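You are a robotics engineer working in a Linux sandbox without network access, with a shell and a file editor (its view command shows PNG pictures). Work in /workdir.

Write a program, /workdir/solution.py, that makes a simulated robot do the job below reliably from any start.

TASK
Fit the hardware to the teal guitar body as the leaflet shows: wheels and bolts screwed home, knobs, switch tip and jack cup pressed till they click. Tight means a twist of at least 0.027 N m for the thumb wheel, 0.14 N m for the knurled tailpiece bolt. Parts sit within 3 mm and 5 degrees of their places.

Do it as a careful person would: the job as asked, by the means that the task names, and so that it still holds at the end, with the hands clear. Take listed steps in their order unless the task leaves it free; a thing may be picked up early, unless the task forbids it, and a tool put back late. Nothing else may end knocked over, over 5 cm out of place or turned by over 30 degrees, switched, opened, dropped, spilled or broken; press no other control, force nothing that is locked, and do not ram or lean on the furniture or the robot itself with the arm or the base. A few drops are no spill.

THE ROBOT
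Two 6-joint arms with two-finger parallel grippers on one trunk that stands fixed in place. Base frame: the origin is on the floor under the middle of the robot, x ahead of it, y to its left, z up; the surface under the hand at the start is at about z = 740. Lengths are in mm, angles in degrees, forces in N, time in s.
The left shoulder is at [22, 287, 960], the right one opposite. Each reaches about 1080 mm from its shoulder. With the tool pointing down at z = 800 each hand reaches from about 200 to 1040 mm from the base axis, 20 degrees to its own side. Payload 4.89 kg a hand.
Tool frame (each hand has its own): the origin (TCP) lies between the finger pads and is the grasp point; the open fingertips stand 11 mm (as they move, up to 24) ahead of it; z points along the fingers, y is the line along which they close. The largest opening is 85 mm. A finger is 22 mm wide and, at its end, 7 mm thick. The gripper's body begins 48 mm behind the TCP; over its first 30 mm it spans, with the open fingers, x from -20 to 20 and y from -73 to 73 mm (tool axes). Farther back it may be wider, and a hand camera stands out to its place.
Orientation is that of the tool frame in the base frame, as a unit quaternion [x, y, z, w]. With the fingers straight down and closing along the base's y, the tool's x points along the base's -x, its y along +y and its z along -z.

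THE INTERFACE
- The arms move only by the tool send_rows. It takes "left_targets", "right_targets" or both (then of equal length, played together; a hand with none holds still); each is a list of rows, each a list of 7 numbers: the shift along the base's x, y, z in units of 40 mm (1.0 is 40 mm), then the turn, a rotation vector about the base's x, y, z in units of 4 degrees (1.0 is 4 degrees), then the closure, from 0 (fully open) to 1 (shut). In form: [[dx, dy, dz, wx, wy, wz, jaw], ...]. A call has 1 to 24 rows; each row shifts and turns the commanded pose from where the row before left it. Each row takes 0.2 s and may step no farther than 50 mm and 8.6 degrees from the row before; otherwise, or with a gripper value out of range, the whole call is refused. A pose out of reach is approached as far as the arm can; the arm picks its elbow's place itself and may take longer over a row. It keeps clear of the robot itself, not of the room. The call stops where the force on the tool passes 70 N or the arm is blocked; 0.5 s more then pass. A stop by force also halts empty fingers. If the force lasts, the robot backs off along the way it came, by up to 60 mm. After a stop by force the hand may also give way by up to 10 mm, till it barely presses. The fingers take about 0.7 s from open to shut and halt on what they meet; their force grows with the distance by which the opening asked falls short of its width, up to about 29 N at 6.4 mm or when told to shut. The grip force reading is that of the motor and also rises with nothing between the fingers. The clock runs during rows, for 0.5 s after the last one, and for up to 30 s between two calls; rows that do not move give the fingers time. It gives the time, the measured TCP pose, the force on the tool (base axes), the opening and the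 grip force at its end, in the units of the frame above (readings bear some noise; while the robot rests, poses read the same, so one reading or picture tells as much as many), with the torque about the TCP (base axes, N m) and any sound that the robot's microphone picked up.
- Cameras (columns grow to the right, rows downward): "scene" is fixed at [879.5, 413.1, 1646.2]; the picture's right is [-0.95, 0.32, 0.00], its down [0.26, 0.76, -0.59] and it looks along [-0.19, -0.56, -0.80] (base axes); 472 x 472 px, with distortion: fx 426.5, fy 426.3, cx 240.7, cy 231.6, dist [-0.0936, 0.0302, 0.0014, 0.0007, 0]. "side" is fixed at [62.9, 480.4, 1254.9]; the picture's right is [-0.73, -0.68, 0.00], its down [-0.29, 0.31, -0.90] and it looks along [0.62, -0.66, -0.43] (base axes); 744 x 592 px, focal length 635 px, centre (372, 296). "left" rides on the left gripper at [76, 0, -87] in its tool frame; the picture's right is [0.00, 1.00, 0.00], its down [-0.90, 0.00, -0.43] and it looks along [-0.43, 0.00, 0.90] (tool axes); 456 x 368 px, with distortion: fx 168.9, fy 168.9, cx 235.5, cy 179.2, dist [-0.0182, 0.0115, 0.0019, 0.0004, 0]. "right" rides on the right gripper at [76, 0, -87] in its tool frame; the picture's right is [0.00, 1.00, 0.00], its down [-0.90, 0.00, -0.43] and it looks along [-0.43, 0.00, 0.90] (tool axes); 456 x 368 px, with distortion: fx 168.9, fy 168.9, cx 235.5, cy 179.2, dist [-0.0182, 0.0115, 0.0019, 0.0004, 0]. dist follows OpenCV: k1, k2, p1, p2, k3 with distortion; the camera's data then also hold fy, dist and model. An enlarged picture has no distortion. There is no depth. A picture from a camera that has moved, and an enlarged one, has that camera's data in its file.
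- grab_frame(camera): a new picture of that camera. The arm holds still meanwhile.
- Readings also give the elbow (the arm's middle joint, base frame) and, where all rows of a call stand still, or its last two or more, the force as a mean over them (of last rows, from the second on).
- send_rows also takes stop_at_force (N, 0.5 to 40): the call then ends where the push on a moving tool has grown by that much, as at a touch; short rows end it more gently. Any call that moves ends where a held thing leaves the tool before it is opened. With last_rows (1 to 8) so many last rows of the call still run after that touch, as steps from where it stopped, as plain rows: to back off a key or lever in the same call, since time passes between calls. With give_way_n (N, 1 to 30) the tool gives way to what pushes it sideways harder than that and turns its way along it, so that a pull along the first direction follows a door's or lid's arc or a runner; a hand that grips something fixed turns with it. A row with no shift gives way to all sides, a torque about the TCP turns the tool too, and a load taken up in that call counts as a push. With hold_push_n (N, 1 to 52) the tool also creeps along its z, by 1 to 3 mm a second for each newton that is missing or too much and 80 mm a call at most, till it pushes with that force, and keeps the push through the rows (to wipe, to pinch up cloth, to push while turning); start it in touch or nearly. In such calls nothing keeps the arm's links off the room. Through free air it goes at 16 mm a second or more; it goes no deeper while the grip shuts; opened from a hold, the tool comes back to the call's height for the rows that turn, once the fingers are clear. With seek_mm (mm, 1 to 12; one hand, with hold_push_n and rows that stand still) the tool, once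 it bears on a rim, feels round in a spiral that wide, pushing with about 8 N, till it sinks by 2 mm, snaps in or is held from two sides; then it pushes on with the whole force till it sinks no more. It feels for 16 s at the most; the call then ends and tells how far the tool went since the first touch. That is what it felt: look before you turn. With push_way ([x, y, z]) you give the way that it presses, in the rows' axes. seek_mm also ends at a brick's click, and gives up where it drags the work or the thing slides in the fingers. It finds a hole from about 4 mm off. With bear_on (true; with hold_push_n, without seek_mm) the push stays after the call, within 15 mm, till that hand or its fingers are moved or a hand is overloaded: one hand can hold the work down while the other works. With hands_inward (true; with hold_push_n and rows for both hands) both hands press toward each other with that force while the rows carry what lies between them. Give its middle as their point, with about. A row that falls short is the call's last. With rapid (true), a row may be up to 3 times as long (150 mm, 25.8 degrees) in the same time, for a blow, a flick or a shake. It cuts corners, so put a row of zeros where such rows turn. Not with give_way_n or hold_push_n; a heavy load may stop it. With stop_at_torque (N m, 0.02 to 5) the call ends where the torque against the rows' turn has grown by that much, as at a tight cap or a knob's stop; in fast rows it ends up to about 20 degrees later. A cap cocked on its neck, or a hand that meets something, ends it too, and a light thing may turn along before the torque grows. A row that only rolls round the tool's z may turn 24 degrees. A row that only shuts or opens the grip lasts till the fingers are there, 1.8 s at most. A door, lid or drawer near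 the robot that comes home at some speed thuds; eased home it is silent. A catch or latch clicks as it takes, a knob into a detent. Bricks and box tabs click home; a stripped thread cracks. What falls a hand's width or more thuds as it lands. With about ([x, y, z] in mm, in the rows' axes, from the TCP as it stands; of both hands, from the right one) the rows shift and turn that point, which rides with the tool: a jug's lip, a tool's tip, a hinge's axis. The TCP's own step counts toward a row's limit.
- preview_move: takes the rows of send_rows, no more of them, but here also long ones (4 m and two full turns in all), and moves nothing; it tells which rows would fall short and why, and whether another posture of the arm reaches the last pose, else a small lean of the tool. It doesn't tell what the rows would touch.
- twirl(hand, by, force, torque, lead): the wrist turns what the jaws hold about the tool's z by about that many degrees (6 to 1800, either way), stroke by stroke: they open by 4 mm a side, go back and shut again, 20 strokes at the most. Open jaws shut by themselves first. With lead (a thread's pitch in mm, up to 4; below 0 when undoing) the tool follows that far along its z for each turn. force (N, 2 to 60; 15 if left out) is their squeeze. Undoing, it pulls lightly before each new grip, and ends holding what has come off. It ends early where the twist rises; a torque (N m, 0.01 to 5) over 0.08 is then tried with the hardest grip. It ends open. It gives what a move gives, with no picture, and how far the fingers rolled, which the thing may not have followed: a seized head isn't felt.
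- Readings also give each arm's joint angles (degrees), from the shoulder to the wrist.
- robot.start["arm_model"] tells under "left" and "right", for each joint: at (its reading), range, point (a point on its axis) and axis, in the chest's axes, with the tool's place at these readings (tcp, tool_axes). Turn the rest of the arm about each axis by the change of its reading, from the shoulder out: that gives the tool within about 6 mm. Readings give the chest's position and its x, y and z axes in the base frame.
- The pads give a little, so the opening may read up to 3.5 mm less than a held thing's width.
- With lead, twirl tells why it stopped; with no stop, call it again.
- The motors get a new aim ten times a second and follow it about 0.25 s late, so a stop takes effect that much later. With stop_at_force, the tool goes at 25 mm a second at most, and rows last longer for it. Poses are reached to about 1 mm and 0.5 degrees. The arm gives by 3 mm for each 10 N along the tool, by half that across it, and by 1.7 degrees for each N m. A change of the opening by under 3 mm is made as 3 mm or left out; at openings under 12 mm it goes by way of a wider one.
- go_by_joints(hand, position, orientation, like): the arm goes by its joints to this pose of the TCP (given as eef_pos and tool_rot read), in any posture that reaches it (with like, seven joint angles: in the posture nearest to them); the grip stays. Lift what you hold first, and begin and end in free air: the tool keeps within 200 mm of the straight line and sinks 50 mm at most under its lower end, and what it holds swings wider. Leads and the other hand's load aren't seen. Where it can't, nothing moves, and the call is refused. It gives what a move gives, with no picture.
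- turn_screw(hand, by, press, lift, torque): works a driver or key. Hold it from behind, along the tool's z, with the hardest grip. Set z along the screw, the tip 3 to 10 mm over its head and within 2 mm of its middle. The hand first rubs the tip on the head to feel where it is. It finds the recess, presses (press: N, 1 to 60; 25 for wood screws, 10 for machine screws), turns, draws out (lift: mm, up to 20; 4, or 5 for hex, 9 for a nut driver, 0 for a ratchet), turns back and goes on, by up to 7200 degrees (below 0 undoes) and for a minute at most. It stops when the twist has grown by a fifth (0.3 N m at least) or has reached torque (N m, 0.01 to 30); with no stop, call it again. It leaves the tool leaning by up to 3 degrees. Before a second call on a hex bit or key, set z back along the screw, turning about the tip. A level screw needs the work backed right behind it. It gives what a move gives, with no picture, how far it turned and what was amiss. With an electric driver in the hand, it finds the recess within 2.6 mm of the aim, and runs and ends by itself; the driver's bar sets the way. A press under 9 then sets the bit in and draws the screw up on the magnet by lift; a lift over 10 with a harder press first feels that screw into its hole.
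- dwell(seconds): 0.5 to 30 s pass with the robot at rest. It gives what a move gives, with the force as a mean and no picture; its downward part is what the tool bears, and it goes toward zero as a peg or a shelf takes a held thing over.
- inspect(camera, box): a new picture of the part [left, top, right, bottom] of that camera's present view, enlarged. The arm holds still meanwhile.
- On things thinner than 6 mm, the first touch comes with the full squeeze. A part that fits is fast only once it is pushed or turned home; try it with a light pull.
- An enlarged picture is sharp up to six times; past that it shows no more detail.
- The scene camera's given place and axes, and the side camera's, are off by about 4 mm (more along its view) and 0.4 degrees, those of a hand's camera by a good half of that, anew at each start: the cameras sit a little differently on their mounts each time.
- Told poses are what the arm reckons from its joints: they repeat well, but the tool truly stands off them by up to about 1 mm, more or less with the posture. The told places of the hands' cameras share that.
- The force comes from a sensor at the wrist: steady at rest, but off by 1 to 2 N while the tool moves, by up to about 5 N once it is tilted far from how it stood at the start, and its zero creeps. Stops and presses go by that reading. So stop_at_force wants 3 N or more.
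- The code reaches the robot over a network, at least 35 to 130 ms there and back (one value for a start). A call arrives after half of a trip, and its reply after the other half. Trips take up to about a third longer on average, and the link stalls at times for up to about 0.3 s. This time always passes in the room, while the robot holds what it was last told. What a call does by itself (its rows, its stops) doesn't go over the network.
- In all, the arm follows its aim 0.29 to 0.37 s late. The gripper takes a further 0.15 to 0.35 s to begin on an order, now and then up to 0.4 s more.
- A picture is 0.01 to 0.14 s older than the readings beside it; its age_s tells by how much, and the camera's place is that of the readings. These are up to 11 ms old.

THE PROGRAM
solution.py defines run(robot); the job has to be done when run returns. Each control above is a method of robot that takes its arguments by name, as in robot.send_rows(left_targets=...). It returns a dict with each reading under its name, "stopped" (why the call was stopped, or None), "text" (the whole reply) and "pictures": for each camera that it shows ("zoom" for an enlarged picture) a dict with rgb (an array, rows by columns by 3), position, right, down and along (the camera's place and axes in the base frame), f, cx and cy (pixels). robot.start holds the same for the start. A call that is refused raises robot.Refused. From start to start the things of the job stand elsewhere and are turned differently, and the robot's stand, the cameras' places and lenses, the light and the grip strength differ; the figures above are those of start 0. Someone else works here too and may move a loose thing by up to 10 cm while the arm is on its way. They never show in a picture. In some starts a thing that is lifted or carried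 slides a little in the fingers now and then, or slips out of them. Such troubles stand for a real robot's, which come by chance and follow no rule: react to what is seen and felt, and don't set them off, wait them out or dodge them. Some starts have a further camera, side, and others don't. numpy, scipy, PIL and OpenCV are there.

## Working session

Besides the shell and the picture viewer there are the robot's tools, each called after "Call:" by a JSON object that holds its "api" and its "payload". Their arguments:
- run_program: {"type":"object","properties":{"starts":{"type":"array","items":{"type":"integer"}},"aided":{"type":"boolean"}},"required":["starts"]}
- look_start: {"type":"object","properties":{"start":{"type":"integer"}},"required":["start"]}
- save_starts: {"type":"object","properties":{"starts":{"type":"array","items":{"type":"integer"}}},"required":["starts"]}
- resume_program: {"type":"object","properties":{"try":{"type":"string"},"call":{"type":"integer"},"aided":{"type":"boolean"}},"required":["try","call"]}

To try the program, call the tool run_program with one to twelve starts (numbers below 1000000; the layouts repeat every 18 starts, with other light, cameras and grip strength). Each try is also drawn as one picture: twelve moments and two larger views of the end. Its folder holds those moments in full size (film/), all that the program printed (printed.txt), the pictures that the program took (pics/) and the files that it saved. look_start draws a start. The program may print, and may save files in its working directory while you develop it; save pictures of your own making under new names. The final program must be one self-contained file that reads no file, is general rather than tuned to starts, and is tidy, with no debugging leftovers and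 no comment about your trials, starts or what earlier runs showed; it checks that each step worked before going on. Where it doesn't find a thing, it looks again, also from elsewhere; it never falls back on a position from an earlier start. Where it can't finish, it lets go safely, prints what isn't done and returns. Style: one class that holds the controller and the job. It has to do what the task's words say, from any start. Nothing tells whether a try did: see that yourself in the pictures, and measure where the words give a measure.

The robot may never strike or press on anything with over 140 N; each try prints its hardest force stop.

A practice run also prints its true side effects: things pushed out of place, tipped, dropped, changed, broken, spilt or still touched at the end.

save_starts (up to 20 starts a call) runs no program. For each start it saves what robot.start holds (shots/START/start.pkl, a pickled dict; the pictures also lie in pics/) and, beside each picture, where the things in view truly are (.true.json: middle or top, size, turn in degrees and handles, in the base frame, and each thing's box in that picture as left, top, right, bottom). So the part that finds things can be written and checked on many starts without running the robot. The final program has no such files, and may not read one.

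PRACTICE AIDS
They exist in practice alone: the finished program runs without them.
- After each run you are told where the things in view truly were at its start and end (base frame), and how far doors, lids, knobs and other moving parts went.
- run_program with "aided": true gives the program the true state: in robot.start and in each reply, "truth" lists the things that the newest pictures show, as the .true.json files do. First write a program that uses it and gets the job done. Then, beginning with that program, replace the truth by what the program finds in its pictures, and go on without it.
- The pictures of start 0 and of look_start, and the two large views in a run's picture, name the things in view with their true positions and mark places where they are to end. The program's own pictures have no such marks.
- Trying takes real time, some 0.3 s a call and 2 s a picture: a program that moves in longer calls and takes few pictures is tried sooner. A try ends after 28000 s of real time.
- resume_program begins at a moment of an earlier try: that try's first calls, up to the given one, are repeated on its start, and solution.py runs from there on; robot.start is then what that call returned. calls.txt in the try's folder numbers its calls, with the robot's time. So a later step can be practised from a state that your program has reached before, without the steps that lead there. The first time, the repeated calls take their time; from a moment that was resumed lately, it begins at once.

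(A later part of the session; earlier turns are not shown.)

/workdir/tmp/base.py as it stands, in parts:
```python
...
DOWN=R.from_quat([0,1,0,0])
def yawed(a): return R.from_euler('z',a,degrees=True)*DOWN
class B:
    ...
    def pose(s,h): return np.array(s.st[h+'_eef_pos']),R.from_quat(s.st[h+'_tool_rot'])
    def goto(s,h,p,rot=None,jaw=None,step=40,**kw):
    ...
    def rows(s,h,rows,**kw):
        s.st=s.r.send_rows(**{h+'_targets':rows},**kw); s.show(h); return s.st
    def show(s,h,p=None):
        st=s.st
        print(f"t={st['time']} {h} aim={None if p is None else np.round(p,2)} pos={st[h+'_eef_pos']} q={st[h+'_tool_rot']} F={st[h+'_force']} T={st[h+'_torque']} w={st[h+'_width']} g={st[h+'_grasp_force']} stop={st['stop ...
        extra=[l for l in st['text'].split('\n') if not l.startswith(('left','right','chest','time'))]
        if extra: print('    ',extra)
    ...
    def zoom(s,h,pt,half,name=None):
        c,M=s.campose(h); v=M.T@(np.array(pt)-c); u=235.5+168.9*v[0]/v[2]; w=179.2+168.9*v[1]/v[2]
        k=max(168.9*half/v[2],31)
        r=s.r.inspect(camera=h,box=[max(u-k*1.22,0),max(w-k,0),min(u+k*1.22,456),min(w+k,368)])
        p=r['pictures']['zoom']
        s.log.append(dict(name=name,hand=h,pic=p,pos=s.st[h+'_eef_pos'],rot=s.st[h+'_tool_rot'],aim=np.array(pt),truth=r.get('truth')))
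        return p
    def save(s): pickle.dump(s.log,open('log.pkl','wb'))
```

```bash
cd /workdir; cut -c1-260 runs/005_start0/printed.txt | sed -n 2,60p; cat > tmp/sheet.py <<'E'
import sys,pickle,cv2,numpy as np
L=pickle.load(open(sys.argv[1],'rb'))
a,b=int(sys.argv[3]),int(sys.argv[4]); n=int(sys.argv[5]) if len(sys.argv)>5 else 4
ims=[]
for k,e in list(enumerate(L))[a:b]:
    im=e['pic']['rgb'].copy(); im=np.pad(im,((0,max(0,380-im.shape[0])),(0,max(0,460-im.shape[1])),(0,0)))[:380,:460].copy()
    cv2.putText(im,f"{k} {e['name']}",(5,20),0,0.6,(255,0,0),2); ims.append(im)
while len(ims)%n: ims.append(np.zeros_like(ims[0]))
cv2.imwrite(sys.argv[2],np.vstack([np.hstack(ims[k:k+n]) for k in range(0,len(ims),n)])[...,::-1])
E
python3 tmp/sheet.py runs/005_start0/log.pkl tmp/a.png 0 12; python3 tmp/sheet.py runs/005_start0/log.pkl tmp/b.png 12 24
```

```text
t=2.2 left aim=[760 145 900] pos=[760.4, 144.8, 900.3] q=[0.001, 1.0, 0.0, -0.001] F=[0.8, 0.0, -0.1] T=[-0.01, 0.1, 0.0] w=85.2 g=0.0 stop=None
t=4.0 left aim=[672 145 815] pos=[671.7, 144.7, 814.8] q=[0.0, 1.0, -0.001, 0.002] F=[0.8, 0.0, 0.0] T=[0.02, 0.1, 0.0] w=85.2 g=0.0 stop=None
t=5.3 left aim=[662 116 815] pos=[661.8, 115.9, 815.0] q=[0.0, 1.0, 0.002, -0.004] F=[0.2, 0.8, 0.1] T=[-0.1, 0.03, -0.01] w=85.2 g=0.2 stop=None
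t=6.7 left aim=[720 170 815] pos=[720.0, 169.4, 815.1] q=[0.001, 1.0, 0.0, 0.0] F=[0.3, -0.3, 0.1] T=[0.06, 0.03, 0.01] w=85.2 g=0.1 stop=None
t=8.0 left aim=[728 126 815] pos=[728.4, 126.1, 814.8] q=[0.0, 1.0, 0.002, 0.0] F=[0.7, 0.7, 0.1] T=[-0.11, 0.11, 0.01] w=85.2 g=0.1 stop=None
t=9.4 left aim=[775 120 815] pos=[774.3, 120.7, 814.8] q=[0.0, 1.0, 0.001, 0.0] F=[-0.2, 0.9, -0.1] T=[-0.14, -0.01, 0.0] w=85.2 g=0.1 stop=None
t=10.7 left aim=[775 170 815] pos=[775.7, 170.1, 815.7] q=[-0.003, 1.0, -0.004, 0.003] F=[-0.1, -0.4, 0.5] T=[0.07, -0.03, 0.0] w=85.2 g=0.0 stop=None
t=12.1 left aim=[835 120 815] pos=[834.7, 119.6, 814.9] q=[0.002, 1.0, -0.001, -0.003] F=[0.4, 0.2, -0.1] T=[-0.04, 0.05, 0.01] w=85.2 g=0.0 stop=None
t=14.0 left aim=[640 130 830] pos=[639.7, 130.1, 829.4] q=[-0.003, 1.0, 0.002, 0.005] F=[-0.2, 0.0, -0.7] T=[0.02, -0.03, 0.01] w=85.2 g=0.0 stop=None
t=16.2 left aim=[565 171 800] pos=[565.7, 171.5, 800.2] q=[0.003, 1.0, -0.002, -0.002] F=[0.4, -0.3, 0.3] T=[0.06, 0.06, 0.01] w=85.2 g=0.0 stop=None
t=17.6 left aim=[567 100 800] pos=[566.7, 99.6, 799.6] q=[-0.003, 1.0, 0.003, -0.002] F=[0.2, 0.3, -0.2] T=[-0.06, 0.03, 0.01] w=85.2 g=0.0 stop=None
t=20.1 left aim=[ 600  300 1000] pos=[600.6, 299.6, 1000.0] q=[0.003, 1.0, -0.003, 0.003] F=[0.2, -0.3, 0.2] T=[0.06, 0.03, -0.01] w=85.2 g=0.1 stop=None
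t=22.6 right aim=[ 816 -477  860] pos=[687.6, -422.2, 966.3] q=[-0.003, 1.0, -0.001, -0.003] F=[0.2, -0.8, 0.2] T=[0.1, 0.02, -0.01] w=85.2 g=0.1 stop=stopped in row 6 (right hand): the arm was blocked; the commanded pose is now the measured one
     ['the right forearm leant on something, up to 34 N', 'hardest press of base, trunk or arm so far: 31 N', 'stops so far: 1', 'stopped in row 6 (right hand): the arm was blocked; the commanded pose is now the measured one']
t=24.6 right aim=[ 533 -372  860] pos=[533.5, -372.4, 859.6] q=[0.0, 1.0, 0.0, 0.0] F=[0.1, 0.0, 0.1] T=[0.01, 0.01, 0.02] w=85.2 g=0.1 stop=None
     ['hardest press of base, trunk or arm so far: 31 N', 'stops so far: 1']
t=27.0 right aim=[ 650 -509  860] pos=[590.8, -428.2, 860.9] q=[-0.002, 1.0, 0.001, -0.003] F=[-0.2, -0.4, 0.1] T=[0.06, -0.02, -0.01] w=85.2 g=0.1 stop=stopped in row 5 (right hand): the arm was blocked (forearm on something outside); the commanded pose is no
     ['the right forearm leant on something, up to 62 N', 'hardest press of base, trunk or arm so far: 31 N', 'stops so far: 2', 'stopped in row 5 (right hand): the arm was blocked (forearm on something outside); the commanded pose is now the measured one']
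t=29.7 right aim=[ 750 -180 1000] pos=[749.9, -179.4, 1000.4] q=[0.003, 1.0, -0.002, -0.001] F=[-0.3, 0.1, 0.0] T=[0.03, -0.06, -0.01] w=85.2 g=0.0 stop=None
     ['hardest press of base, trunk or arm so far: 31 N', 'stops so far: 2']
[{'name': 'cream pickup', 'centre': [913.0, -495.0, 754.0], 'size': [35.0, 85.0, 28.0], 'yaw': -41.0, 'tilt': 0, 'foot_top_z': [740.0, 768.0]}, {'name': 'cream pickup', 'centre': [796.0, -477.0, 754.0], 'size': [35.0, 85.0, 28.0], 'yaw': 98.0, 'tilt': 0, 'foot
```

View /workdir/tmp/a.png

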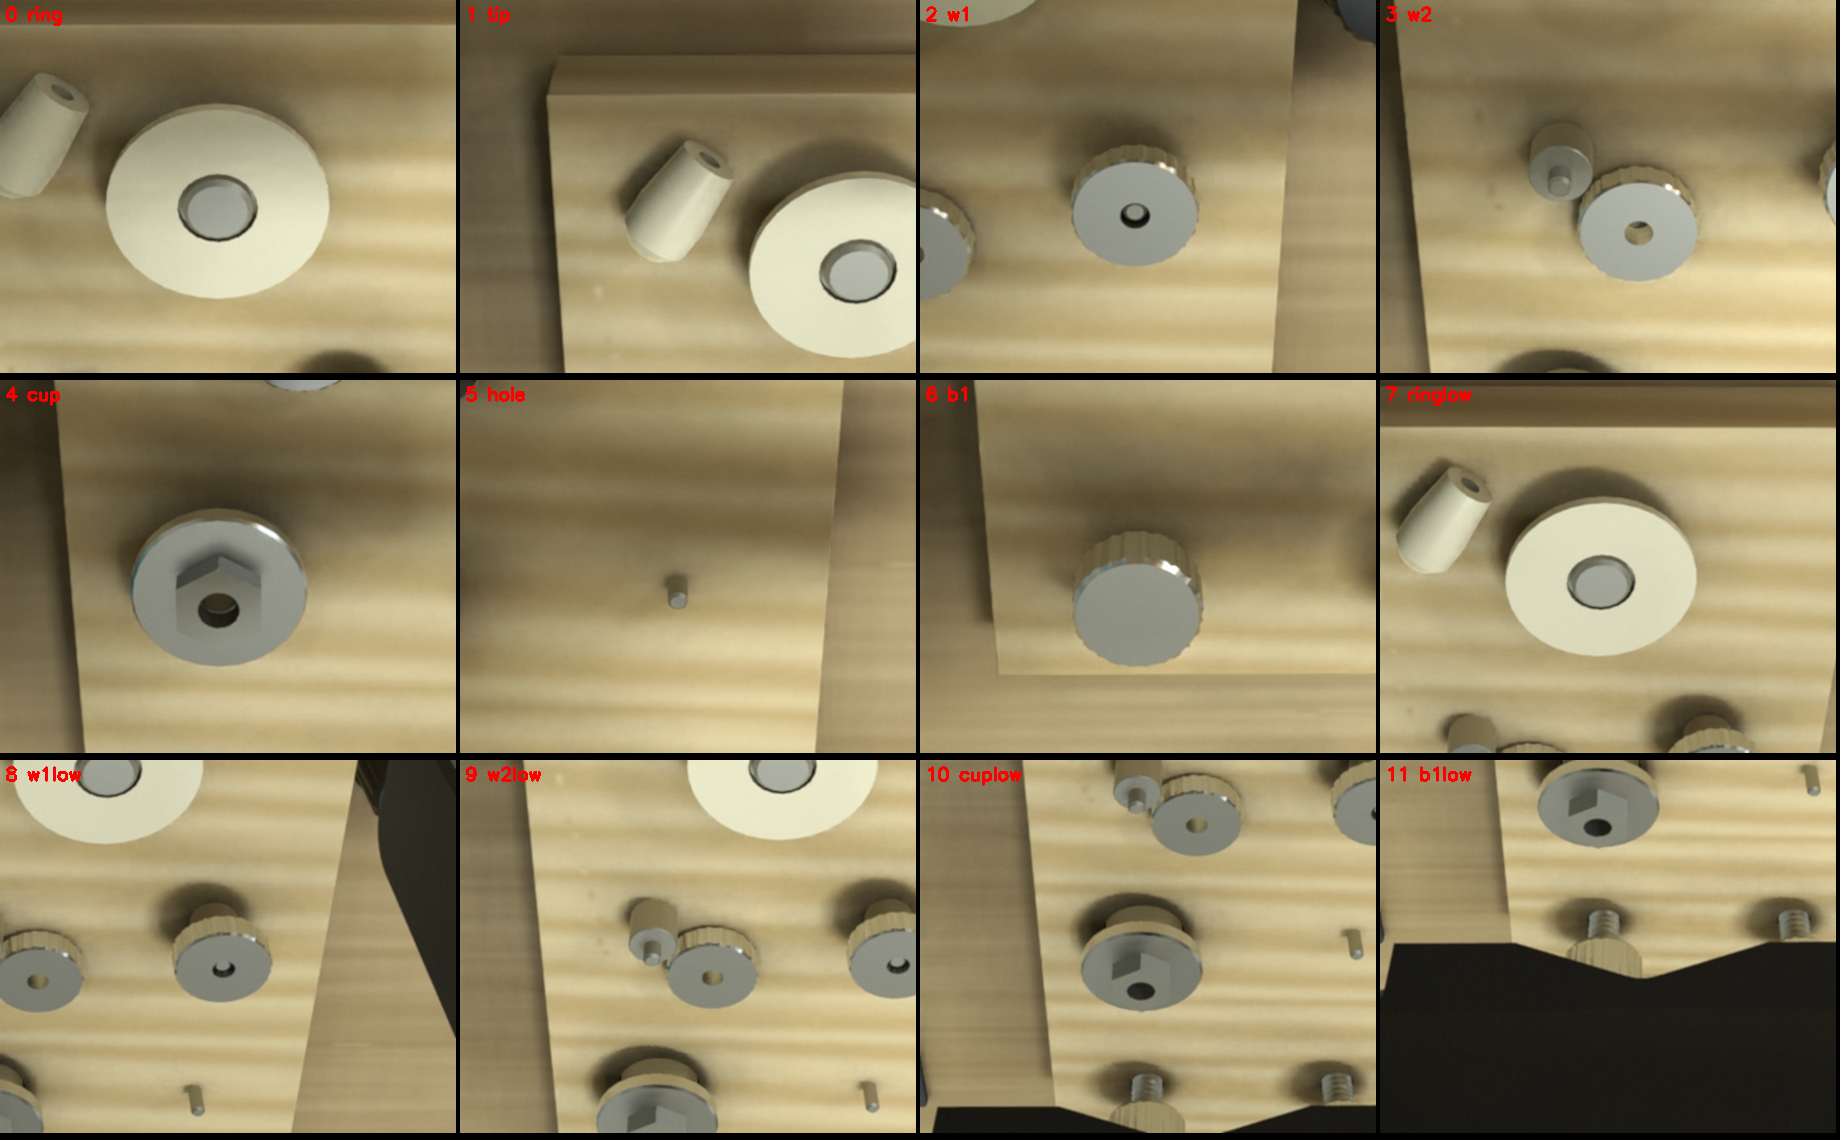

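View /workdir/tmp/b.png

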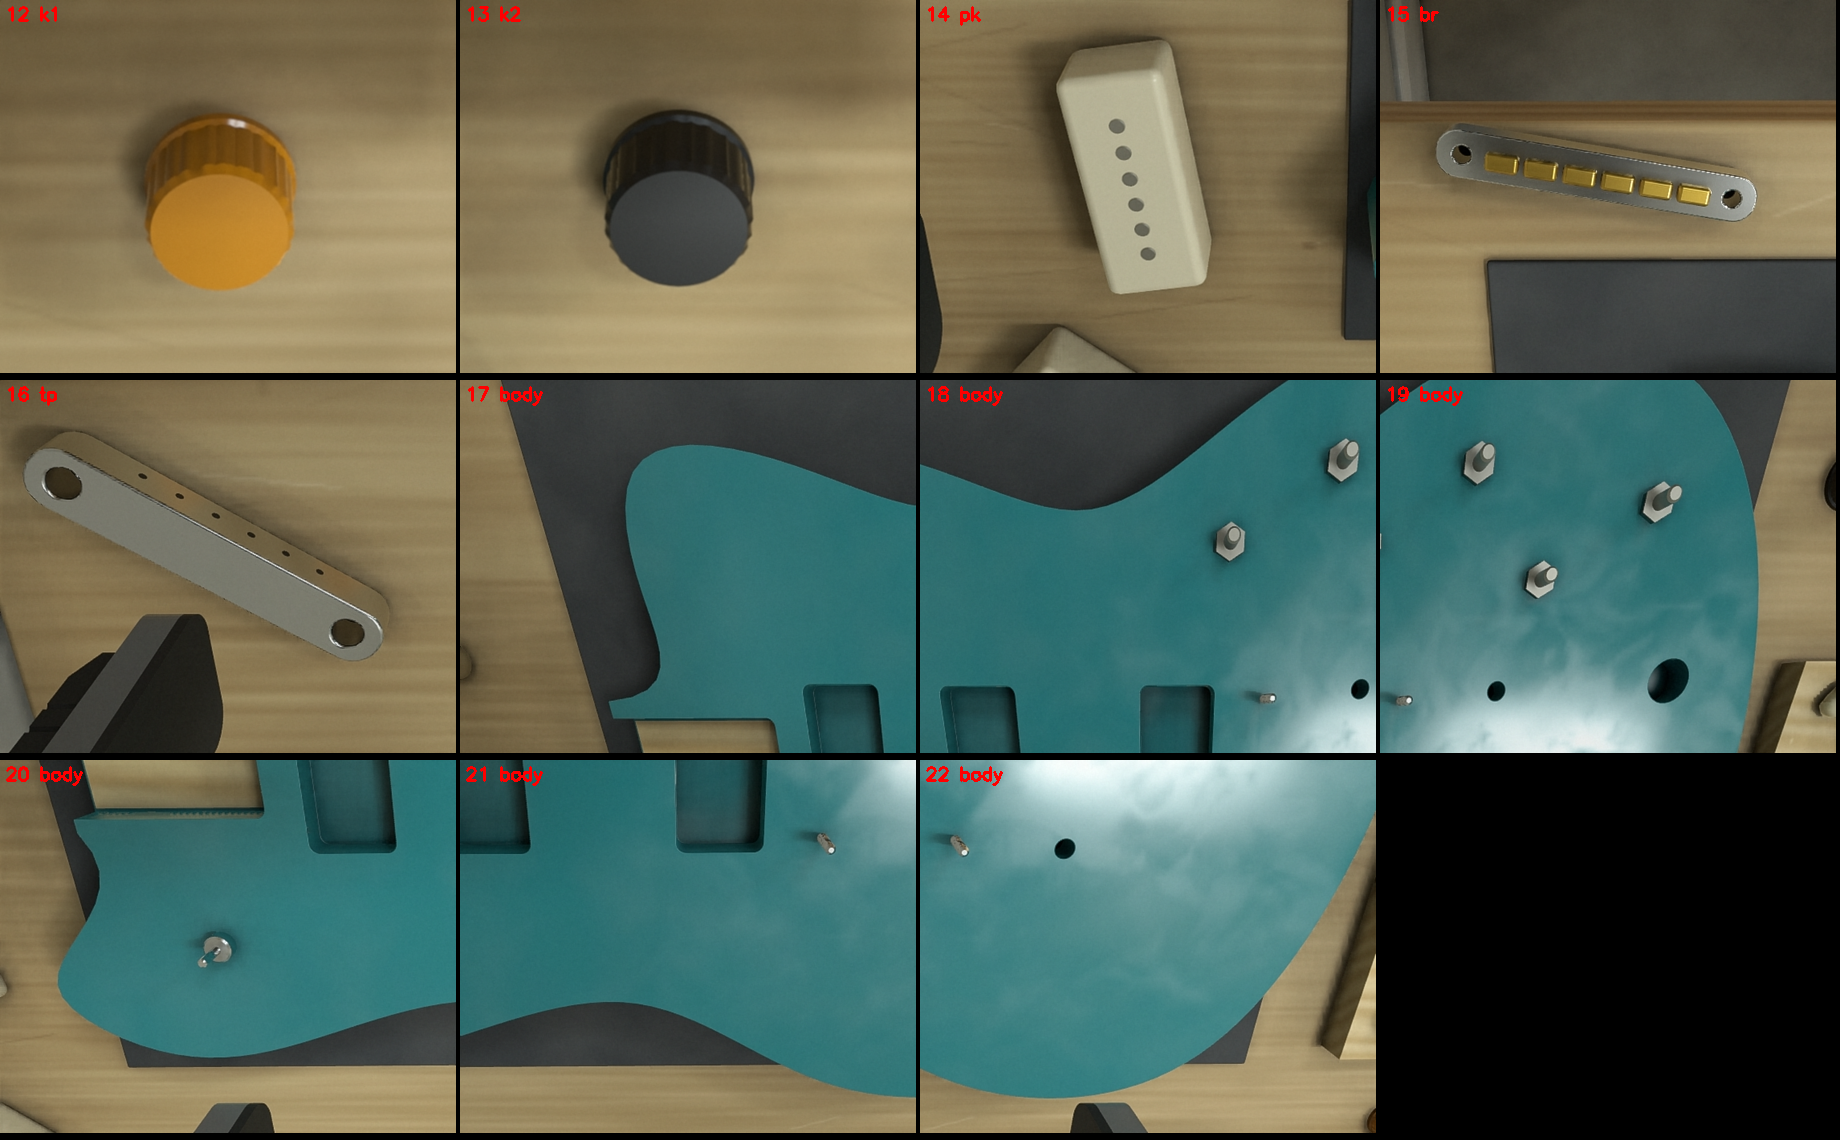

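```bash
cd /workdir; cat tmp/base.py > solution.py; cat >> solution.py <<'E'
def run(robot):
    b=B(robot)
    t=[x for x in robot.start['truth'] if x['name']=='jack cup'][0]['centre']
    C=np.array([t[0]-75,t[1]-292.5,788.])
    h='right'
    b.goto('left',[500,420,1050],DOWN)
    b.goto(h,C+[60,120,60],DOWN)
    for i in range(3):
        b.st=robot.dwell(seconds=0.5); b.show(h)
    for d in ([.2,0,0],[.2,0,0],[.2,0,0],[-.2,0,0],[-.2,0,0],[-.2,0,0],[0,.2,0],[0,.2,0],[0,-.2,0],[0,-.2,0],[0,0,.2],[0,0,-.2],[1,0,0],[-1,0,0]):
        print(d); b.rows(h,[list(np.array(d)/40)+[0,0,0,0]])
    b.st=robot.dwell(seconds=2); b.show(h)
    for j in (0,.25,.5,.6,.7,.8,.9,1):
        b.rows(h,[[0,0,0,0,0,0,j]]); b.jaw[h]=j
        b.goto(h,C+[60,120,30],DOWN)
        b.rows(h,[[0,0,-2/40,0,0,0,j]]*14,stop_at_force=3)
        b.st=robot.dwell(seconds=.5); b.show(h)
        b.goto(h,C+[60,120,40],DOWN)
        if j in (0,.7,1):
            p,r=b.pose(h); b.zoom(h,p+[0,0,-15],50 if j==0 else 25,'fingers')
    b.rows(h,[[0,0,0,0,0,0,0]]); b.jaw[h]=0
    feats=dict(post1=[-33,42,9],post2=[41,42,9],th1=[-37,85,0],th2=[45,85,0],jack=[-45,162,0],pot1=[-97,28,8],pot2=[-130,68,8],pot3=[-83,100,8],pot4=[-112,145,8],sw=[104,-165,8])
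    for yaw in (0,90,-90):
        for n,f in feats.items():
            if n=='sw' and yaw==90: continue
            P=C+f
            b.goto(h,P+yawed(yaw).apply([-15,0,-45]),yawed(yaw))
            b.zoom(h,P,22,n)
    b.save()
E
```

```text
(no output)
```

Call:
{"api": "run_program", "payload": {"starts": [0,2], "aided": true}}

```text
start 0: the program crashed; ended at 129 s after 122 calls; force stops 0; side effects: none; picture: runs/006_start0/film.png
truly, at the start (base frame, mm): cream pickup middle [913.0, -495.0, 754.0], turned -41.0 degrees; cream pickup middle [796.0, -477.0, 754.0], turned 98.0 degrees; six-saddle bridge middle [513.0, -372.0, 746.0], turned 170.0 degrees; tailpiece middle [630.0, -509.0, 746.0], turned 146.0 degrees; cream switch ring middle [682.0, 145.0, 765.0], turned -90.0 degrees; thumb wheel middle [730.0, 170.0, 766.0], turned -90.0 degrees; knurled tailpiece bolt middle [845.0, 170.0, 758.0], turned -90.0 degrees; orange ribbed knob middle [575.0, 171.0, 748.0], turned -162.0 degrees; black ribbed knob middle [577.0, 100.0, 748.0], turned -2.0 degrees; thumb wheel middle [743.0, 132.0, 758.0], turned -95.0 degrees; knurled tailpiece bolt middle [845.0, 120.0, 758.0], turned -90.0 degrees; orange ribbed knob middle [918.0, 149.0, 748.0], turned 89.0 degrees; black ribbed knob middle [697.0, 211.0, 748.0], turned 80.0 degrees; cream switch tip middle [672.0, 116.0, 761.0], turned 73.0 degrees; jack cup middle [785.0, 120.0, 759.0], turned -90.0 degrees; black lead middle [619.0, 316.0, 743.0]
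truly, at the end (base frame, mm): cream pickup middle [913.0, -495.0, 754.0], turned -41.0 degrees; cream pickup middle [796.0, -477.0, 754.0], turned 98.0 degrees; six-saddle bridge middle [513.0, -372.0, 746.0], turned 170.0 degrees; tailpiece middle [630.0, -509.0, 746.0], turned 146.0 degrees; cream switch ring middle [682.0, 145.0, 765.0], turned -90.0 degrees; thumb wheel middle [730.0, 170.0, 766.0], turned -90.0 degrees; knurled tailpiece bolt middle [845.0, 170.0, 758.0], turned -90.0 degrees; orange ribbed knob middle [575.0, 171.0, 748.0], turned -162.0 degrees; black ribbed knob middle [577.0, 100.0, 748.0], turned -2.0 degrees; thumb wheel middle [743.0, 132.0, 758.0], turned -95.0 degrees; knurled tailpiece bolt middle [845.0, 120.0, 758.0], turned -90.0 degrees; orange ribbed knob middle [918.0, 149.0, 748.0], turned 89.0 degrees; black ribbed knob middle [697.0, 211.0, 748.0], turned 80.0 degrees; cream switch tip middle [672.0, 116.0, 761.0], turned 73.0 degrees; jack cup middle [785.0, 120.0, 759.0], turned -90.0 degrees; teal guitar body middle [710.0, -173.0, 775.0], turned -90.0 degrees
t=115.1 right aim=[598.  -12.5 841. ] pos=[598.5, -12.0, 840.5] q=[0.709, -0.705, 0.002, -0.002] F=[-0.7, -0.1, 0.2] T=[0.03, -0.1, -0.01] w=85.2 g=0.0 stop=None
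t=118.9 right aim=[ 677.  -145.5  842. ] pos=[643.4, -88.1, 842.2] q=[0.993, 0.119, 0.001, 0.002] F=[-0.1, 0.2, -0.2] T=[-0.04, -0.01, 0.0] w=85.2 g=0.1 stop=None
t=120.0 right aim=[ 751.  -145.5  842. ] pos=[643.4, -88.0, 842.2] q=[0.993, 0.119, 0.001, 0.002] F=[-0.1, 0.0, 0.2] T=[0.01, -0.01, -0.01] w=85.2 g=0.0 stop=None
t=121.2 right aim=[ 673.  -102.5  833. ] pos=[643.6, -87.1, 841.9] q=[0.993, 0.119, 0.001, 0.002] F=[0.0, 0.3, 0.0] T=[-0.05, -0.01, -0.01] w=85.2 g=0.1 stop=None
t=122.3 right aim=[ 755.  -102.5  833. ] pos=[643.7, -86.2, 842.0] q=[0.993, 0.122, 0.003, 0.007] F=[-0.1, -0.3, 0.1] T=[0.04, -0.02, -0.02] w=85.2 g=0.1 stop=None
t=123.5 right aim=[665.  -25.5 833. ] pos=[644.3, -85.2, 842.0] q=[0.993, 0.122, 0.003, 0.007] F=[-0.1, -0.2, -0.1] T=[0.02, -0.04, 0.01] w=85.2 g=0.1 stop=None
t=124.6 right aim=[ 613.  -159.5  841. ] pos=[643.2, -84.7, 841.9] q=[0.993, 0.122, 0.003, 0.007] F=[0.0, -0.3, -0.2] T=[0.05, -0.01, -0.01] w=85.2 g=0.1 stop=None
t=125.8 right aim=[ 580.  -119.5  841. ] pos=[642.4, -84.1, 841.9] q=[0.993, 0.122, 0.003, 0.007] F=[0.1, -0.1, 0.0] T=[0.02, 0.02, -0.01] w=85.2 g=0.1 stop=None
t=126.9 right aim=[627.  -87.5 841. ] pos=[642.8, -82.9, 842.1] q=[0.992, 0.126, 0.005, 0.011] F=[-0.2, -0.1, -0.1] T=[0.02, -0.03, -0.02] w=85.2 g=0.1 stop=None
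t=128.1 right aim=[598.  -42.5 841. ] pos=[641.9, -81.9, 842.3] q=[0.992, 0.125, 0.004, 0.01] F=[-0.1, -0.5, -0.2] T=[0.06, -0.02, -0.01] w=85.2 g=0.0 stop=None
t=129.2 right aim=[ 814.  -352.5  841. ] pos=[642.6, -83.0, 842.0] q=[0.992, 0.125, 0.004, 0.01] F=[-0.3, 0.2, -0.1] T=[-0.03, -0.03, 0.0] w=85.2 g=0.0 stop=None
Traceback (most recent call last):
  File "solution.py", line 66, in run
    b.zoom(h,P,22,n)
    ~~~~~~^^^^^^^^^^
  File "solution.py", line 34, in zoom
    r=s.r.inspect(camera=h,box=[max(u-k*1.22,0),max(w-k,0),min(u+k*1.22,456),min(w+k,368)])
Refused: 620.5225833468957 is not a number from 0 to 456

start 2: the program ran to its end; ended at 127 s after 122 calls; force stops 0; side effects: none; picture: runs/006_start2/film.png
truly, at the start (base frame, mm): cream pickup middle [970.0, -473.0, 754.0], turned 99.0 degrees; cream pickup middle [864.0, -493.0, 754.0], turned -79.0 degrees; six-saddle bridge middle [760.0, -510.0, 746.0], turned 178.0 degrees; tailpiece middle [655.0, -495.0, 746.0], turned 64.0 degrees; cream switch ring middle [732.0, 145.0, 765.0], turned -90.0 degrees; thumb wheel middle [780.0, 170.0, 766.0], turned -90.0 degrees; knurled tailpiece bolt middle [895.0, 170.0, 758.0], turned -90.0 degrees; orange ribbed knob middle [647.0, 216.0, 748.0], turned 86.0 degrees; black ribbed knob middle [583.0, 115.0, 748.0], turned 81.0 degrees; thumb wheel middle [780.0, 120.0, 766.0], turned -90.0 degrees; knurled tailpiece bolt middle [895.0, 120.0, 758.0], turned -90.0 degrees; orange ribbed knob middle [855.0, 228.0, 748.0], turned -128.0 degrees; black ribbed knob middle [566.0, -36.0, 748.0], turned 79.0 degrees; cream switch tip middle [731.0, 109.0, 761.0], turned -98.0 degrees; jack cup middle [835.0, 120.0, 759.0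], turned -90.0 degrees; black lead middle [669.0, 316.0, 743.0]
truly, at the end (base frame, mm): cream pickup middle [970.0, -473.0, 754.0], turned 99.0 degrees; cream pickup middle [864.0, -493.0, 754.0], turned -79.0 degrees; six-saddle bridge middle [760.0, -510.0, 746.0], turned 178.0 degrees; tailpiece middle [655.0, -495.0, 746.0], turned 64.0 degrees; cream switch ring middle [732.0, 145.0, 765.0], turned -90.0 degrees; thumb wheel middle [780.0, 170.0, 766.0], turned -90.0 degrees; knurled tailpiece bolt middle [895.0, 170.0, 758.0], turned -90.0 degrees; orange ribbed knob middle [647.0, 216.0, 748.0], turned 86.0 degrees; black ribbed knob middle [583.0, 115.0, 748.0], turned 81.0 degrees; thumb wheel middle [780.0, 120.0, 766.0], turned -90.0 degrees; knurled tailpiece bolt middle [895.0, 120.0, 758.0], turned -90.0 degrees; orange ribbed knob middle [855.0, 228.0, 748.0], turned -128.0 degrees; black ribbed knob middle [566.0, -36.0, 748.0], turned 79.0 degrees; cream switch tip middle [731.0, 109.0, 761.0], turned -98.0 degrees; jack cup middle [835.0, 120.0, 759.0], turned -90.0 degrees; teal guitar body middle [760.0, -173.0, 775.0], turned -90.0 degrees
001, -0.001] F=[0.2, 0.0, 0.0] T=[-0.02, 0.03, -0.01] w=85.1 g=0.0 stop=None
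t=103.3 right aim=[715.    4.5 833. ] pos=[714.9, 4.4, 833.1] q=[-0.706, 0.708, -0.002, 0.001] F=[-0.4, -0.4, -0.4] T=[0.05, -0.04, -0.01] w=85.1 g=0.1 stop=None
t=104.9 right aim=[ 663.  -129.5  841. ] pos=[663.1, -130.1, 840.5] q=[0.709, -0.705, -0.001, 0.001] F=[0.0, 0.2, 0.3] T=[-0.06, 0.01, -0.01] w=85.1 g=0.0 stop=None
t=106.1 right aim=[630.  -89.5 841. ] pos=[630.4, -89.0, 840.9] q=[-0.705, 0.709, 0.0, -0.003] F=[-0.1, -0.7, 0.1] T=[0.11, -0.02, 0.0] w=85.1 g=0.0 stop=None
t=107.3 right aim=[677.  -57.5 841. ] pos=[676.0, -57.4, 841.2] q=[0.709, -0.705, 0.001, -0.002] F=[0.2, 0.1, 0.1] T=[-0.03, 0.03, -0.01] w=85.1 g=0.1 stop=None
t=108.5 right aim=[648.  -12.5 841. ] pos=[648.5, -12.3, 840.7] q=[-0.706, 0.708, -0.001, -0.001] F=[0.7, 0.5, 0.3] T=[-0.06, 0.1, 0.0] w=85.1 g=0.1 stop=None
t=114.0 right aim=[ 727.  -145.5  842. ] pos=[726.3, -145.7, 843.1] q=[0.706, 0.708, -0.001, -0.001] F=[0.0, 0.1, 0.6] T=[-0.02, 0.0, 0.0] w=85.1 g=0.0 stop=None
t=115.2 right aim=[ 801.  -145.5  842. ] pos=[801.4, -146.0, 842.4] q=[0.708, 0.706, 0.0, 0.002] F=[0.5, -0.3, 0.7] T=[0.03, 0.07, -0.02] w=85.1 g=0.1 stop=None
t=116.6 right aim=[ 723.  -102.5  833. ] pos=[723.2, -102.3, 832.8] q=[0.708, 0.706, 0.0, 0.0] F=[-0.3, -0.9, 0.5] T=[0.13, -0.03, -0.01] w=85.1 g=0.0 stop=None
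t=118.0 right aim=[ 805.  -102.5  833. ] pos=[805.1, -102.5, 832.7] q=[0.705, 0.709, -0.003, -0.001] F=[0.0, -0.5, 0.9] T=[0.07, -0.01, -0.01] w=85.1 g=0.1 stop=None
t=119.4 right aim=[715.  -25.5 833. ] pos=[715.0, -25.3, 833.7] q=[0.708, 0.706, 0.001, 0.004] F=[-0.1, -0.3, 0.8] T=[0.06, -0.02, 0.0] w=85.1 g=0.0 stop=None
t=121.0 right aim=[ 663.  -159.5  841. ] pos=[662.8, -158.8, 840.8] q=[0.708, 0.706, 0.002, -0.002] F=[1.0, -0.6, 0.5] T=[0.07, 0.16, 0.0] w=85.1 g=0.1 stop=None
t=122.2 right aim=[ 630.  -119.5  841. ] pos=[630.2, -119.8, 840.7] q=[0.705, 0.709, 0.001, 0.0] F=[-0.1, -0.2, 0.6] T=[0.04, -0.03, 0.0] w=85.1 g=0.0 stop=None
t=123.4 right aim=[677.  -87.5 841. ] pos=[676.9, -87.7, 841.1] q=[0.708, 0.706, -0.001, -0.001] F=[0.5, -0.4, 0.8] T=[0.06, 0.05, 0.01] w=85.1 g=0.0 stop=None
t=124.6 right aim=[648.  -42.5 841. ] pos=[648.1, -43.0, 840.9] q=[0.708, 0.706, -0.001, -0.001] F=[-0.1, -0.9, 0.3] T=[0.14, -0.03, -0.01] w=85.1 g=0.1 stop=None
t=127.4 right aim=[ 864.  -352.5  841. ] pos=[863.6, -351.2, 841.1] q=[0.708, 0.706, 0.001, 0.0] F=[-0.1, -0.1, -0.1] T=[0.0, -0.02, 0.01] w=85.1 g=0.1 stop=None
```

```bash
cd /workdir; ls -la runs; cut -c1-220 runs/006_start0/printed.txt | head -75
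```

```text
total 32
drwxr-xr-x 8 agent agent 4096 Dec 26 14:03 .
drwxr-xr-x 7 agent agent 4096 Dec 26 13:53 ..
drwxr-xr-x 4 agent agent 4096 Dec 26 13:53 002_start0
drwxr-xr-x 4 agent agent 4096 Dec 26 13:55 003_start0
drwxr-xr-x 3 agent agent 4096 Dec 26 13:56 004_start6
drwxr-xr-x 4 agent agent 4096 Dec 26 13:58 005_start0
drwxr-xr-x 4 agent agent 4096 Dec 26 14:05 006_start0
drwxr-xr-x 4 agent agent 4096 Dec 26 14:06 006_start2
t=2.4 left aim=[ 500  420 1050] pos=[499.6, 419.8, 1049.8] q=[0.001, 1.0, -0.002, 0.001] F=[0.4, 0.1, 0.0] T=[0.01, 0.04, 0.0] w=85.2 g=0.1 stop=None
t=5.8 right aim=[770.  -52.5 848. ] pos=[769.8, -52.6, 848.6] q=[0.0, 1.0, -0.001, -0.001] F=[-0.4, -0.6, 0.5] T=[0.09, -0.06, -0.01] w=85.2 g=0.1 stop=None
t=6.9 right aim=None pos=[769.7, -52.8, 848.7] q=[0.0, 1.0, 0.0, 0.0] F=[-0.4, -0.4, 0.5] T=[0.05, -0.05, -0.01] w=85.2 g=0.0 stop=None
t=8.0 right aim=None pos=[769.7, -52.8, 848.7] q=[0.0, 1.0, 0.0, 0.0] F=[-0.2, -0.4, 0.6] T=[0.05, -0.04, -0.02] w=85.2 g=0.1 stop=None
t=9.1 right aim=None pos=[769.7, -52.8, 848.7] q=[0.0, 1.0, 0.0, 0.0] F=[-0.3, -0.7, 0.4] T=[0.1, -0.04, -0.01] w=85.2 g=0.0 stop=None
[0.2, 0, 0]
t=10.1 right aim=None pos=[769.7, -52.8, 848.7] q=[0.0, 1.0, 0.0, 0.0] F=[-0.3, -0.4, 0.5] T=[0.06, -0.04, 0.0] w=85.2 g=0.0 stop=None
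[0.2, 0, 0]
t=11.2 right aim=None pos=[770.6, -53.2, 848.6] q=[0.0, 1.0, 0.0, 0.0] F=[0.0, -0.3, 0.5] T=[0.03, 0.0, -0.01] w=85.2 g=0.0 stop=None
[0.2, 0, 0]
t=12.2 right aim=None pos=[770.6, -53.2, 848.6] q=[0.0, 1.0, 0.0, 0.0] F=[0.1, -0.1, 0.3] T=[0.01, 0.02, 0.0] w=85.2 g=0.1 stop=None
[-0.2, 0, 0]
t=13.2 right aim=None pos=[770.6, -53.2, 848.6] q=[0.0, 1.0, 0.0, 0.0] F=[0.0, 0.0, 0.7] T=[-0.01, 0.0, 0.0] w=85.2 g=0.1 stop=None
[-0.2, 0, 0]
t=14.2 right aim=None pos=[770.6, -53.2, 848.6] q=[0.0, 1.0, 0.0, 0.0] F=[-0.1, 0.2, 0.4] T=[-0.04, -0.02, 0.0] w=85.2 g=0.1 stop=None
[-0.2, 0, 0]
t=15.2 right aim=None pos=[769.4, -52.7, 848.5] q=[0.0, 1.0, 0.0, 0.0] F=[0.1, -0.2, 0.4] T=[0.03, 0.01, 0.0] w=85.2 g=0.1 stop=None
[0, 0.2, 0]
t=16.2 right aim=None pos=[769.4, -52.7, 848.5] q=[0.0, 1.0, 0.0, 0.0] F=[0.2, -0.4, 0.3] T=[0.05, 0.02, 0.0] w=85.2 g=0.0 stop=None
[0, 0.2, 0]
t=17.2 right aim=None pos=[769.4, -52.7, 848.5] q=[0.0, 1.0, 0.0, 0.0] F=[0.0, -0.2, 0.5] T=[0.03, 0.0, -0.01] w=85.2 g=0.1 stop=None
[0, -0.2, 0]
t=18.3 right aim=None pos=[769.4, -52.7, 848.5] q=[0.0, 1.0, 0.0, 0.0] F=[0.0, -0.3, 0.3] T=[0.04, 0.0, 0.01] w=85.2 g=0.1 stop=None
[0, -0.2, 0]
t=19.3 right aim=None pos=[769.4, -52.7, 848.5] q=[0.0, 1.0, 0.0, 0.0] F=[0.1, -0.3, 0.3] T=[0.04, 0.02, -0.01] w=85.2 g=0.0 stop=None
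[0, 0, 0.2]
t=20.3 right aim=None pos=[769.4, -52.7, 848.5] q=[0.0, 1.0, 0.0, 0.0] F=[0.0, -0.3, 0.3] T=[0.03, 0.01, -0.02] w=85.2 g=0.0 stop=None
[0, 0, -0.2]
t=21.3 right aim=None pos=[769.4, -52.7, 848.5] q=[0.0, 1.0, 0.0, 0.0] F=[0.1, -0.4, 0.4] T=[0.05, 0.02, -0.01] w=85.2 g=0.1 stop=None
[1, 0, 0]
t=22.3 right aim=None pos=[770.5, -53.2, 848.7] q=[0.0, 1.0, 0.0, 0.0] F=[-0.1, -0.2, 0.0] T=[0.02, -0.02, 0.0] w=85.2 g=0.1 stop=None
[-1, 0, 0]
t=23.4 right aim=None pos=[769.7, -52.8, 848.6] q=[0.0, 1.0, 0.0, 0.0] F=[-0.1, -0.5, -0.5] T=[0.07, -0.03, 0.01] w=85.2 g=0.0 stop=None
t=26.0 right aim=None pos=[769.7, -52.9, 848.6] q=[0.0, 1.0, 0.0, 0.0] F=[-0.1, -0.8, -0.4] T=[0.1, -0.02, 0.01] w=85.2 g=0.2 stop=None
t=27.0 right aim=None pos=[769.7, -52.9, 848.6] q=[0.0, 1.0, 0.0, 0.0] F=[-0.3, -0.6, -0.3] T=[0.08, -0.04, 0.0] w=85.2 g=0.1 stop=None
t=28.0 right aim=[770.  -52.5 818. ] pos=[769.9, -52.6, 818.3] q=[0.0, 1.0, 0.0, -0.001] F=[-0.1, -0.7, 0.5] T=[0.1, 0.0, 0.01] w=85.2 g=0.0 stop=None
t=31.5 right aim=None pos=[769.9, -52.6, 795.5] q=[0.0, 1.0, 0.0, 0.0] F=[0.1, -0.5, 1.3] T=[0.08, -0.01, 0.0] w=85.2 g=0.2 stop=stopped in row 14 (right hand): the force on the tool changed by as much as was asked; the 
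     ["stopped in row 14 (right hand): the force on the tool changed by as much as was asked; the commanded pose now lies on the row's line, as far along as the tool got"]
t=32.6 right aim=None pos=[769.9, -52.6, 795.5] q=[0.0, 1.0, 0.0, 0.0] F=[-0.2, -0.5, 0.9] T=[0.08, -0.03, 0.02] w=85.2 g=0.2 stop=None
t=33.6 right aim=[770.  -52.5 828. ] pos=[770.1, -52.7, 828.0] q=[0.0, 1.0, 0.0, 0.0] F=[0.1, -0.5, 0.4] T=[0.07, 0.03, -0.01] w=85.2 g=0.1 stop=None
t=35.2 right aim=None pos=[770.1, -52.6, 827.8] q=[0.0, 1.0, 0.0, 0.0] F=[-0.3, -0.2, 0.2] T=[0.03, -0.04, -0.01] w=64.4 g=0.1 stop=None
t=36.2 right aim=[770.  -52.5 818. ] pos=[770.4, -52.6, 817.8] q=[0.0, 1.0, 0.0, 0.0] F=[-0.3, -0.4, 0.0] T=[0.07, -0.05, 0.01] w=64.4 g=0.1 stop=None
t=38.8 right aim=None pos=[770.3, -52.5, 802.5] q=[0.0, 1.0, 0.0, 0.0] F=[-0.3, 0.1, 1.3] T=[-0.02, -0.04, 0.02] w=64.4 g=0.1 stop=stopped in row 10 (right hand): the force on the tool changed by as much as was asked; th
     ["stopped in row 10 (right hand): the force on the tool changed by as much as was asked; the commanded pose now lies on the row's line, as far along as the tool got"]
t=39.9 right aim=None pos=[770.3, -52.5, 802.5] q=[0.0, 1.0, 0.0, 0.0] F=[-0.4, 0.1, 0.5] T=[-0.01, -0.06, 0.01] w=64.4 g=0.0 stop=None
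t=41.0 right aim=[770.  -52.5 828. ] pos=[769.9, -52.5, 827.7] q=[0.0, 1.0, 0.0, 0.0] F=[0.3, -0.2, 0.0] T=[0.05, 0.04, -0.01] w=64.4 g=0.0 stop=None
t=42.4 right aim=None pos=[770.0, -52.4, 827.8] q=[0.0, 1.0, 0.0, 0.0] F=[0.1, -0.2, 0.0] T=[0.04, 0.0, -0.02] w=42.4 g=0.0 stop=None
t=43.4 right aim=[770.  -52.5 818. ] pos=[770.2, -52.5, 818.6] q=[0.0, 1.0, 0.0, 0.0] F=[-0.4, -0.2, 0.2] T=[0.03, -0.06, 0.0] w=42.4 g=0.0 stop=None
t=45.7 right aim=None pos=[770.0, -52.4, 806.7] q=[0.0, 1.0, 0.0, 0.0] F=[-0.1, -0.3, 1.5] T=[0.04, -0.01, 0.0] w=42.4 g=0.1 stop=stopped in row 8 (right hand): the force on the tool changed by as much as was asked; the 
     ["stopped in row 8 (right hand): the force on the tool changed by as much as was asked; the commanded pose now lies on the row's line, as far along as the tool got"]
t=46.8 right aim=None pos=[770.0, -52.4, 806.7] q=[0.0, 1.0, 0.0, 0.0] F=[0.0, -0.4, 1.0] T=[0.05, -0.01, -0.01] w=42.4 g=0.0 stop=None
t=47.8 right aim=[770.  -52.5 828. ] pos=[769.8, -52.6, 827.6] q=[0.0, 1.0, 0.0, 0.0] F=[0.0, -0.1, -0.1] T=[0.03, -0.01, -0.01] w=42.4 g=0.0 stop=None
t=49.3 right aim=None pos=[769.9, -52.5, 828.0] q=[0.0, 1.0, 0.0, 0.0] F=[0.1, -0.1, 0.2] T=[0.0, -0.01, -0.02] w=34.4 g=0.1 stop=None
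t=50.3 right aim=[770.  -52.5 818. ] pos=[770.0, -52.5, 818.1] q=[0.0, 1.0, 0.0, 0.0] F=[-0.4, -0.4, 0.7] T=[0.06, -0.05, -0.01] w=34.4 g=0.0 stop=None
t=52.5 right aim=None pos=[770.0, -52.4, 807.7] q=[0.0, 1.0, 0.0, 0.0] F=[-0.3, -0.3, 1.2] T=[0.05, -0.05, 0.01] w=34.4 g=0.2 stop=stopped in row 8 (right hand): the force on the tool changed by as much as was asked; the
     ["stopped in row 8 (right hand): the force on the tool changed by as much as was asked; the commanded pose now lies on the row's line, as far along as the tool got"]
t=53.6 right aim=None pos=[770.0, -52.4, 807.7] q=[0.0, 1.0, 0.0, 0.0] F=[-0.3, -0.3, 0.5] T=[0.04, -0.06, 0.01] w=34.4 g=0.1 stop=None
t=54.6 right aim=[770.  -52.5 828. ] pos=[769.7, -52.7, 827.9] q=[0.0, 1.0, 0.0, 0.0] F=[-0.4, -0.3, -0.1] T=[0.04, -0.05, -0.02] w=34.4 g=0.1 stop=None
t=56.0 right aim=None pos=[769.8, -52.7, 827.9] q=[0.0, 1.0, 0.0, 0.0] F=[-0.3, -0.2, 0.0] T=[0.0, -0.05, -0.02] w=25.2 g=0.1 stop=None
t=57.0 right aim=[770.  -52.5 818. ] pos=[769.9, -52.5, 818.3] q=[0.0, 1.0, 0.0, 0.0] F=[-0.1, -0.4, 0.1] T=[0.05, -0.03, 0.01] w=25.2 g=0.0 stop=None
t=59.1 right aim=None pos=[769.8, -52.5, 808.4] q=[0.0, 1.0, 0.0, 0.0] F=[0.1, -0.2, 1.6] T=[0.02, 0.01, 0.02] w=25.2 g=0.0 stop=stopped in row 7 (right hand): the force on the tool changed by as much as was asked; the c
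     ["stopped in row 7 (right hand): the force on the tool changed by as much as was asked; the commanded pose now lies on the row's line, as far along as the tool got"]
t=60.3 right aim=None pos=[769.8, -52.5, 808.4] q=[0.0, 1.0, 0.0, 0.0] F=[0.1, -0.2, 0.7] T=[0.02, 0.02, 0.03] w=25.2 g=0.1 stop=None
t=61.3 right aim=[770.  -52.5 828. ] pos=[770.1, -52.6, 828.1] q=[0.0, 1.0, 0.0, 0.0] F=[-0.2, 0.2, 0.3] T=[-0.04, -0.01, 0.01] w=25.2 g=0.1 stop=None
t=62.6 right aim=None pos=[770.1, -52.4, 828.3] q=[0.0, 1.0, 0.0, 0.0] F=[0.0, -0.1, 0.1] T=[0.01, 0.0, 0.0] w=17.2 g=0.0 stop=None
t=63.7 right aim=[770.  -52.5 818. ] pos=[770.3, -52.5, 817.8] q=[0.0, 1.0, 0.0, 0.0] F=[-0.6, -0.1, 0.4] T=[0.03, -0.08, 0.01] w=17.2 g=0.1 stop=None
t=65.7 right aim=None pos=[770.1, -52.4, 808.6] q=[0.0, 1.0, 0.0, 0.0] F=[-0.5, -0.2, 0.7] T=[0.0, -0.07, 0.01] w=17.2 g=0.1 stop=stopped in row 7 (right hand): the force on the tool changed by as much as was asked; the 
     ["stopped in row 7 (right hand): the force on the tool changed by as much as was asked; the commanded pose now lies on the row's line, as far along as the tool got"]
t=67.0 right aim=None pos=[770.1, -52.4, 808.6] q=[0.0, 1.0, 0.0, 0.0] F=[-0.1, 0.0, 0.4] T=[-0.02, -0.03, 0.01] w=17.2 g=0.1 stop=None
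t=68.0 right aim=[770.  -52.5 828. ] pos=[770.0, -52.4, 828.5] q=[0.0, 1.0, 0.0, 0.0] F=[-0.1, -0.2, 0.0] T=[0.04, -0.02, -0.01] w=17.2 g=0.1 stop=None
t=69.4 right aim=None pos=[770.1, -52.4, 828.1] q=[0.0, 1.0, 0.0, 0.0] F=[0.1, -0.2, -0.1] T=[0.02, 0.01, -0.01] w=8.8 g=0.0 stop=None
t=70.4 right aim=[770.  -52.5 818. ] pos=[770.3, -52.4, 817.9] q=[0.0, 1.0, 0.0, 0.0] F=[0.1, -0.4, 0.2] T=[0.07, 0.01, 0.01] w=8.8 g=0.0 stop=None
t=72.5 right aim=None pos=[770.1, -52.5, 809.0] q=[0.0, 1.0, 0.0, 0.0] F=[-0.4, -0.5, 1.6] T=[0.07, -0.05, 0.02] w=8.8 g=0.1 stop=stopped in row 7 (right hand): the force on the tool changed by as much as was asked; the 
     ["stopped in row 7 (right hand): the force on the tool changed by as much as was asked; the commanded pose now lies on the row's line, as far along as the tool got"]
t=73.6 right aim=None pos=[770.1, -52.5, 809.0] q=[0.0, 1.0, 0.0, 0.0] F=[-0.1, -0.6, 0.8] T=[0.08, -0.05, 0.02] w=8.8 g=0.0 stop=None
```

```bash
cd /workdir; python3 tmp/sheet.py runs/006_start2/log.pkl tmp/a.png 0 16; python3 - <<'E'
import pickle,numpy as np
from scipy.spatial.transform import Rotation as R
L=pickle.load(open('/workdir/runs/006_start2/log.pkl','rb'))
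for e in L[::3]:
    p=e['pic']; M=R.from_quat(e['rot']).as_matrix()
    print(e['name'],np.round(M.T@(p['position']-e['pos']),2),np.round(M.T@p['along'],4),np.round(M.T@p['right'],4),p['f'],p['rgb'].shape)
E
```

```text
fingers [ 76.18  -0.19 -86.56] [-4.310e-01  5.000e-04  9.024e-01] [1.8e-03 1.0e+00 4.0e-04] 462.9 (373, 456, 3)
post1 [ 75.85   0.2  -87.1 ] [-4.297e-01 -9.000e-04  9.030e-01] [-5.e-04  1.e+00  7.e-04] 1012.8 (373, 456, 3)
th2 [ 76.05  -0.34 -86.39] [-0.4315  0.0012  0.9022] [ 1.0e-04  1.0e+00 -1.3e-03] 1014.2 (373, 456, 3)
pot2 [ 76.13  -0.18 -86.85] [-4.296e-01 -1.000e-04  9.031e-01] [8.e-04 1.e+00 4.e-04] 1012.8 (373, 456, 3)
sw [ 76.15  -0.16 -86.8 ] [-4.306e-01  6.000e-04  9.025e-01] [ 1.1e-03  1.0e+00 -2.0e-04] 1012.8 (373, 456, 3)
th1 [ 75.77   0.24 -86.65] [-4.300e-01  3.000e-04  9.029e-01] [-1.e-04  1.e+00 -3.e-04] 1014.2 (373, 456, 3)
pot1 [ 75.7    0.77 -86.6 ] [-4.290e-01  9.000e-04  9.033e-01] [-2.0e-04  1.0e+00 -1.1e-03] 1012.8 (373, 456, 3)
pot4 [ 75.75   0.89 -86.79] [-4.295e-01 -7.000e-04  9.031e-01] [-6.e-04  1.e+00  4.e-04] 1014.2 (373, 456, 3)
th1 [ 75.8   -0.21 -86.7 ] [-4.312e-01 -8.000e-04  9.022e-01] [-1.1e-03  1.0e+00  5.0e-04] 1012.8 (373, 456, 3)
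pot1 [ 75.39  -0.41 -86.97] [-4.309e-01  2.000e-04  9.024e-01] [-5.e-04  1.e+00 -5.e-04] 1014.2 (373, 456, 3)
pot4 [ 76.    -0.46 -86.6 ] [-4.310e-01  8.000e-04  9.024e-01] [-3.e-04  1.e+00 -9.e-04] 1012.8 (373, 456, 3)
```

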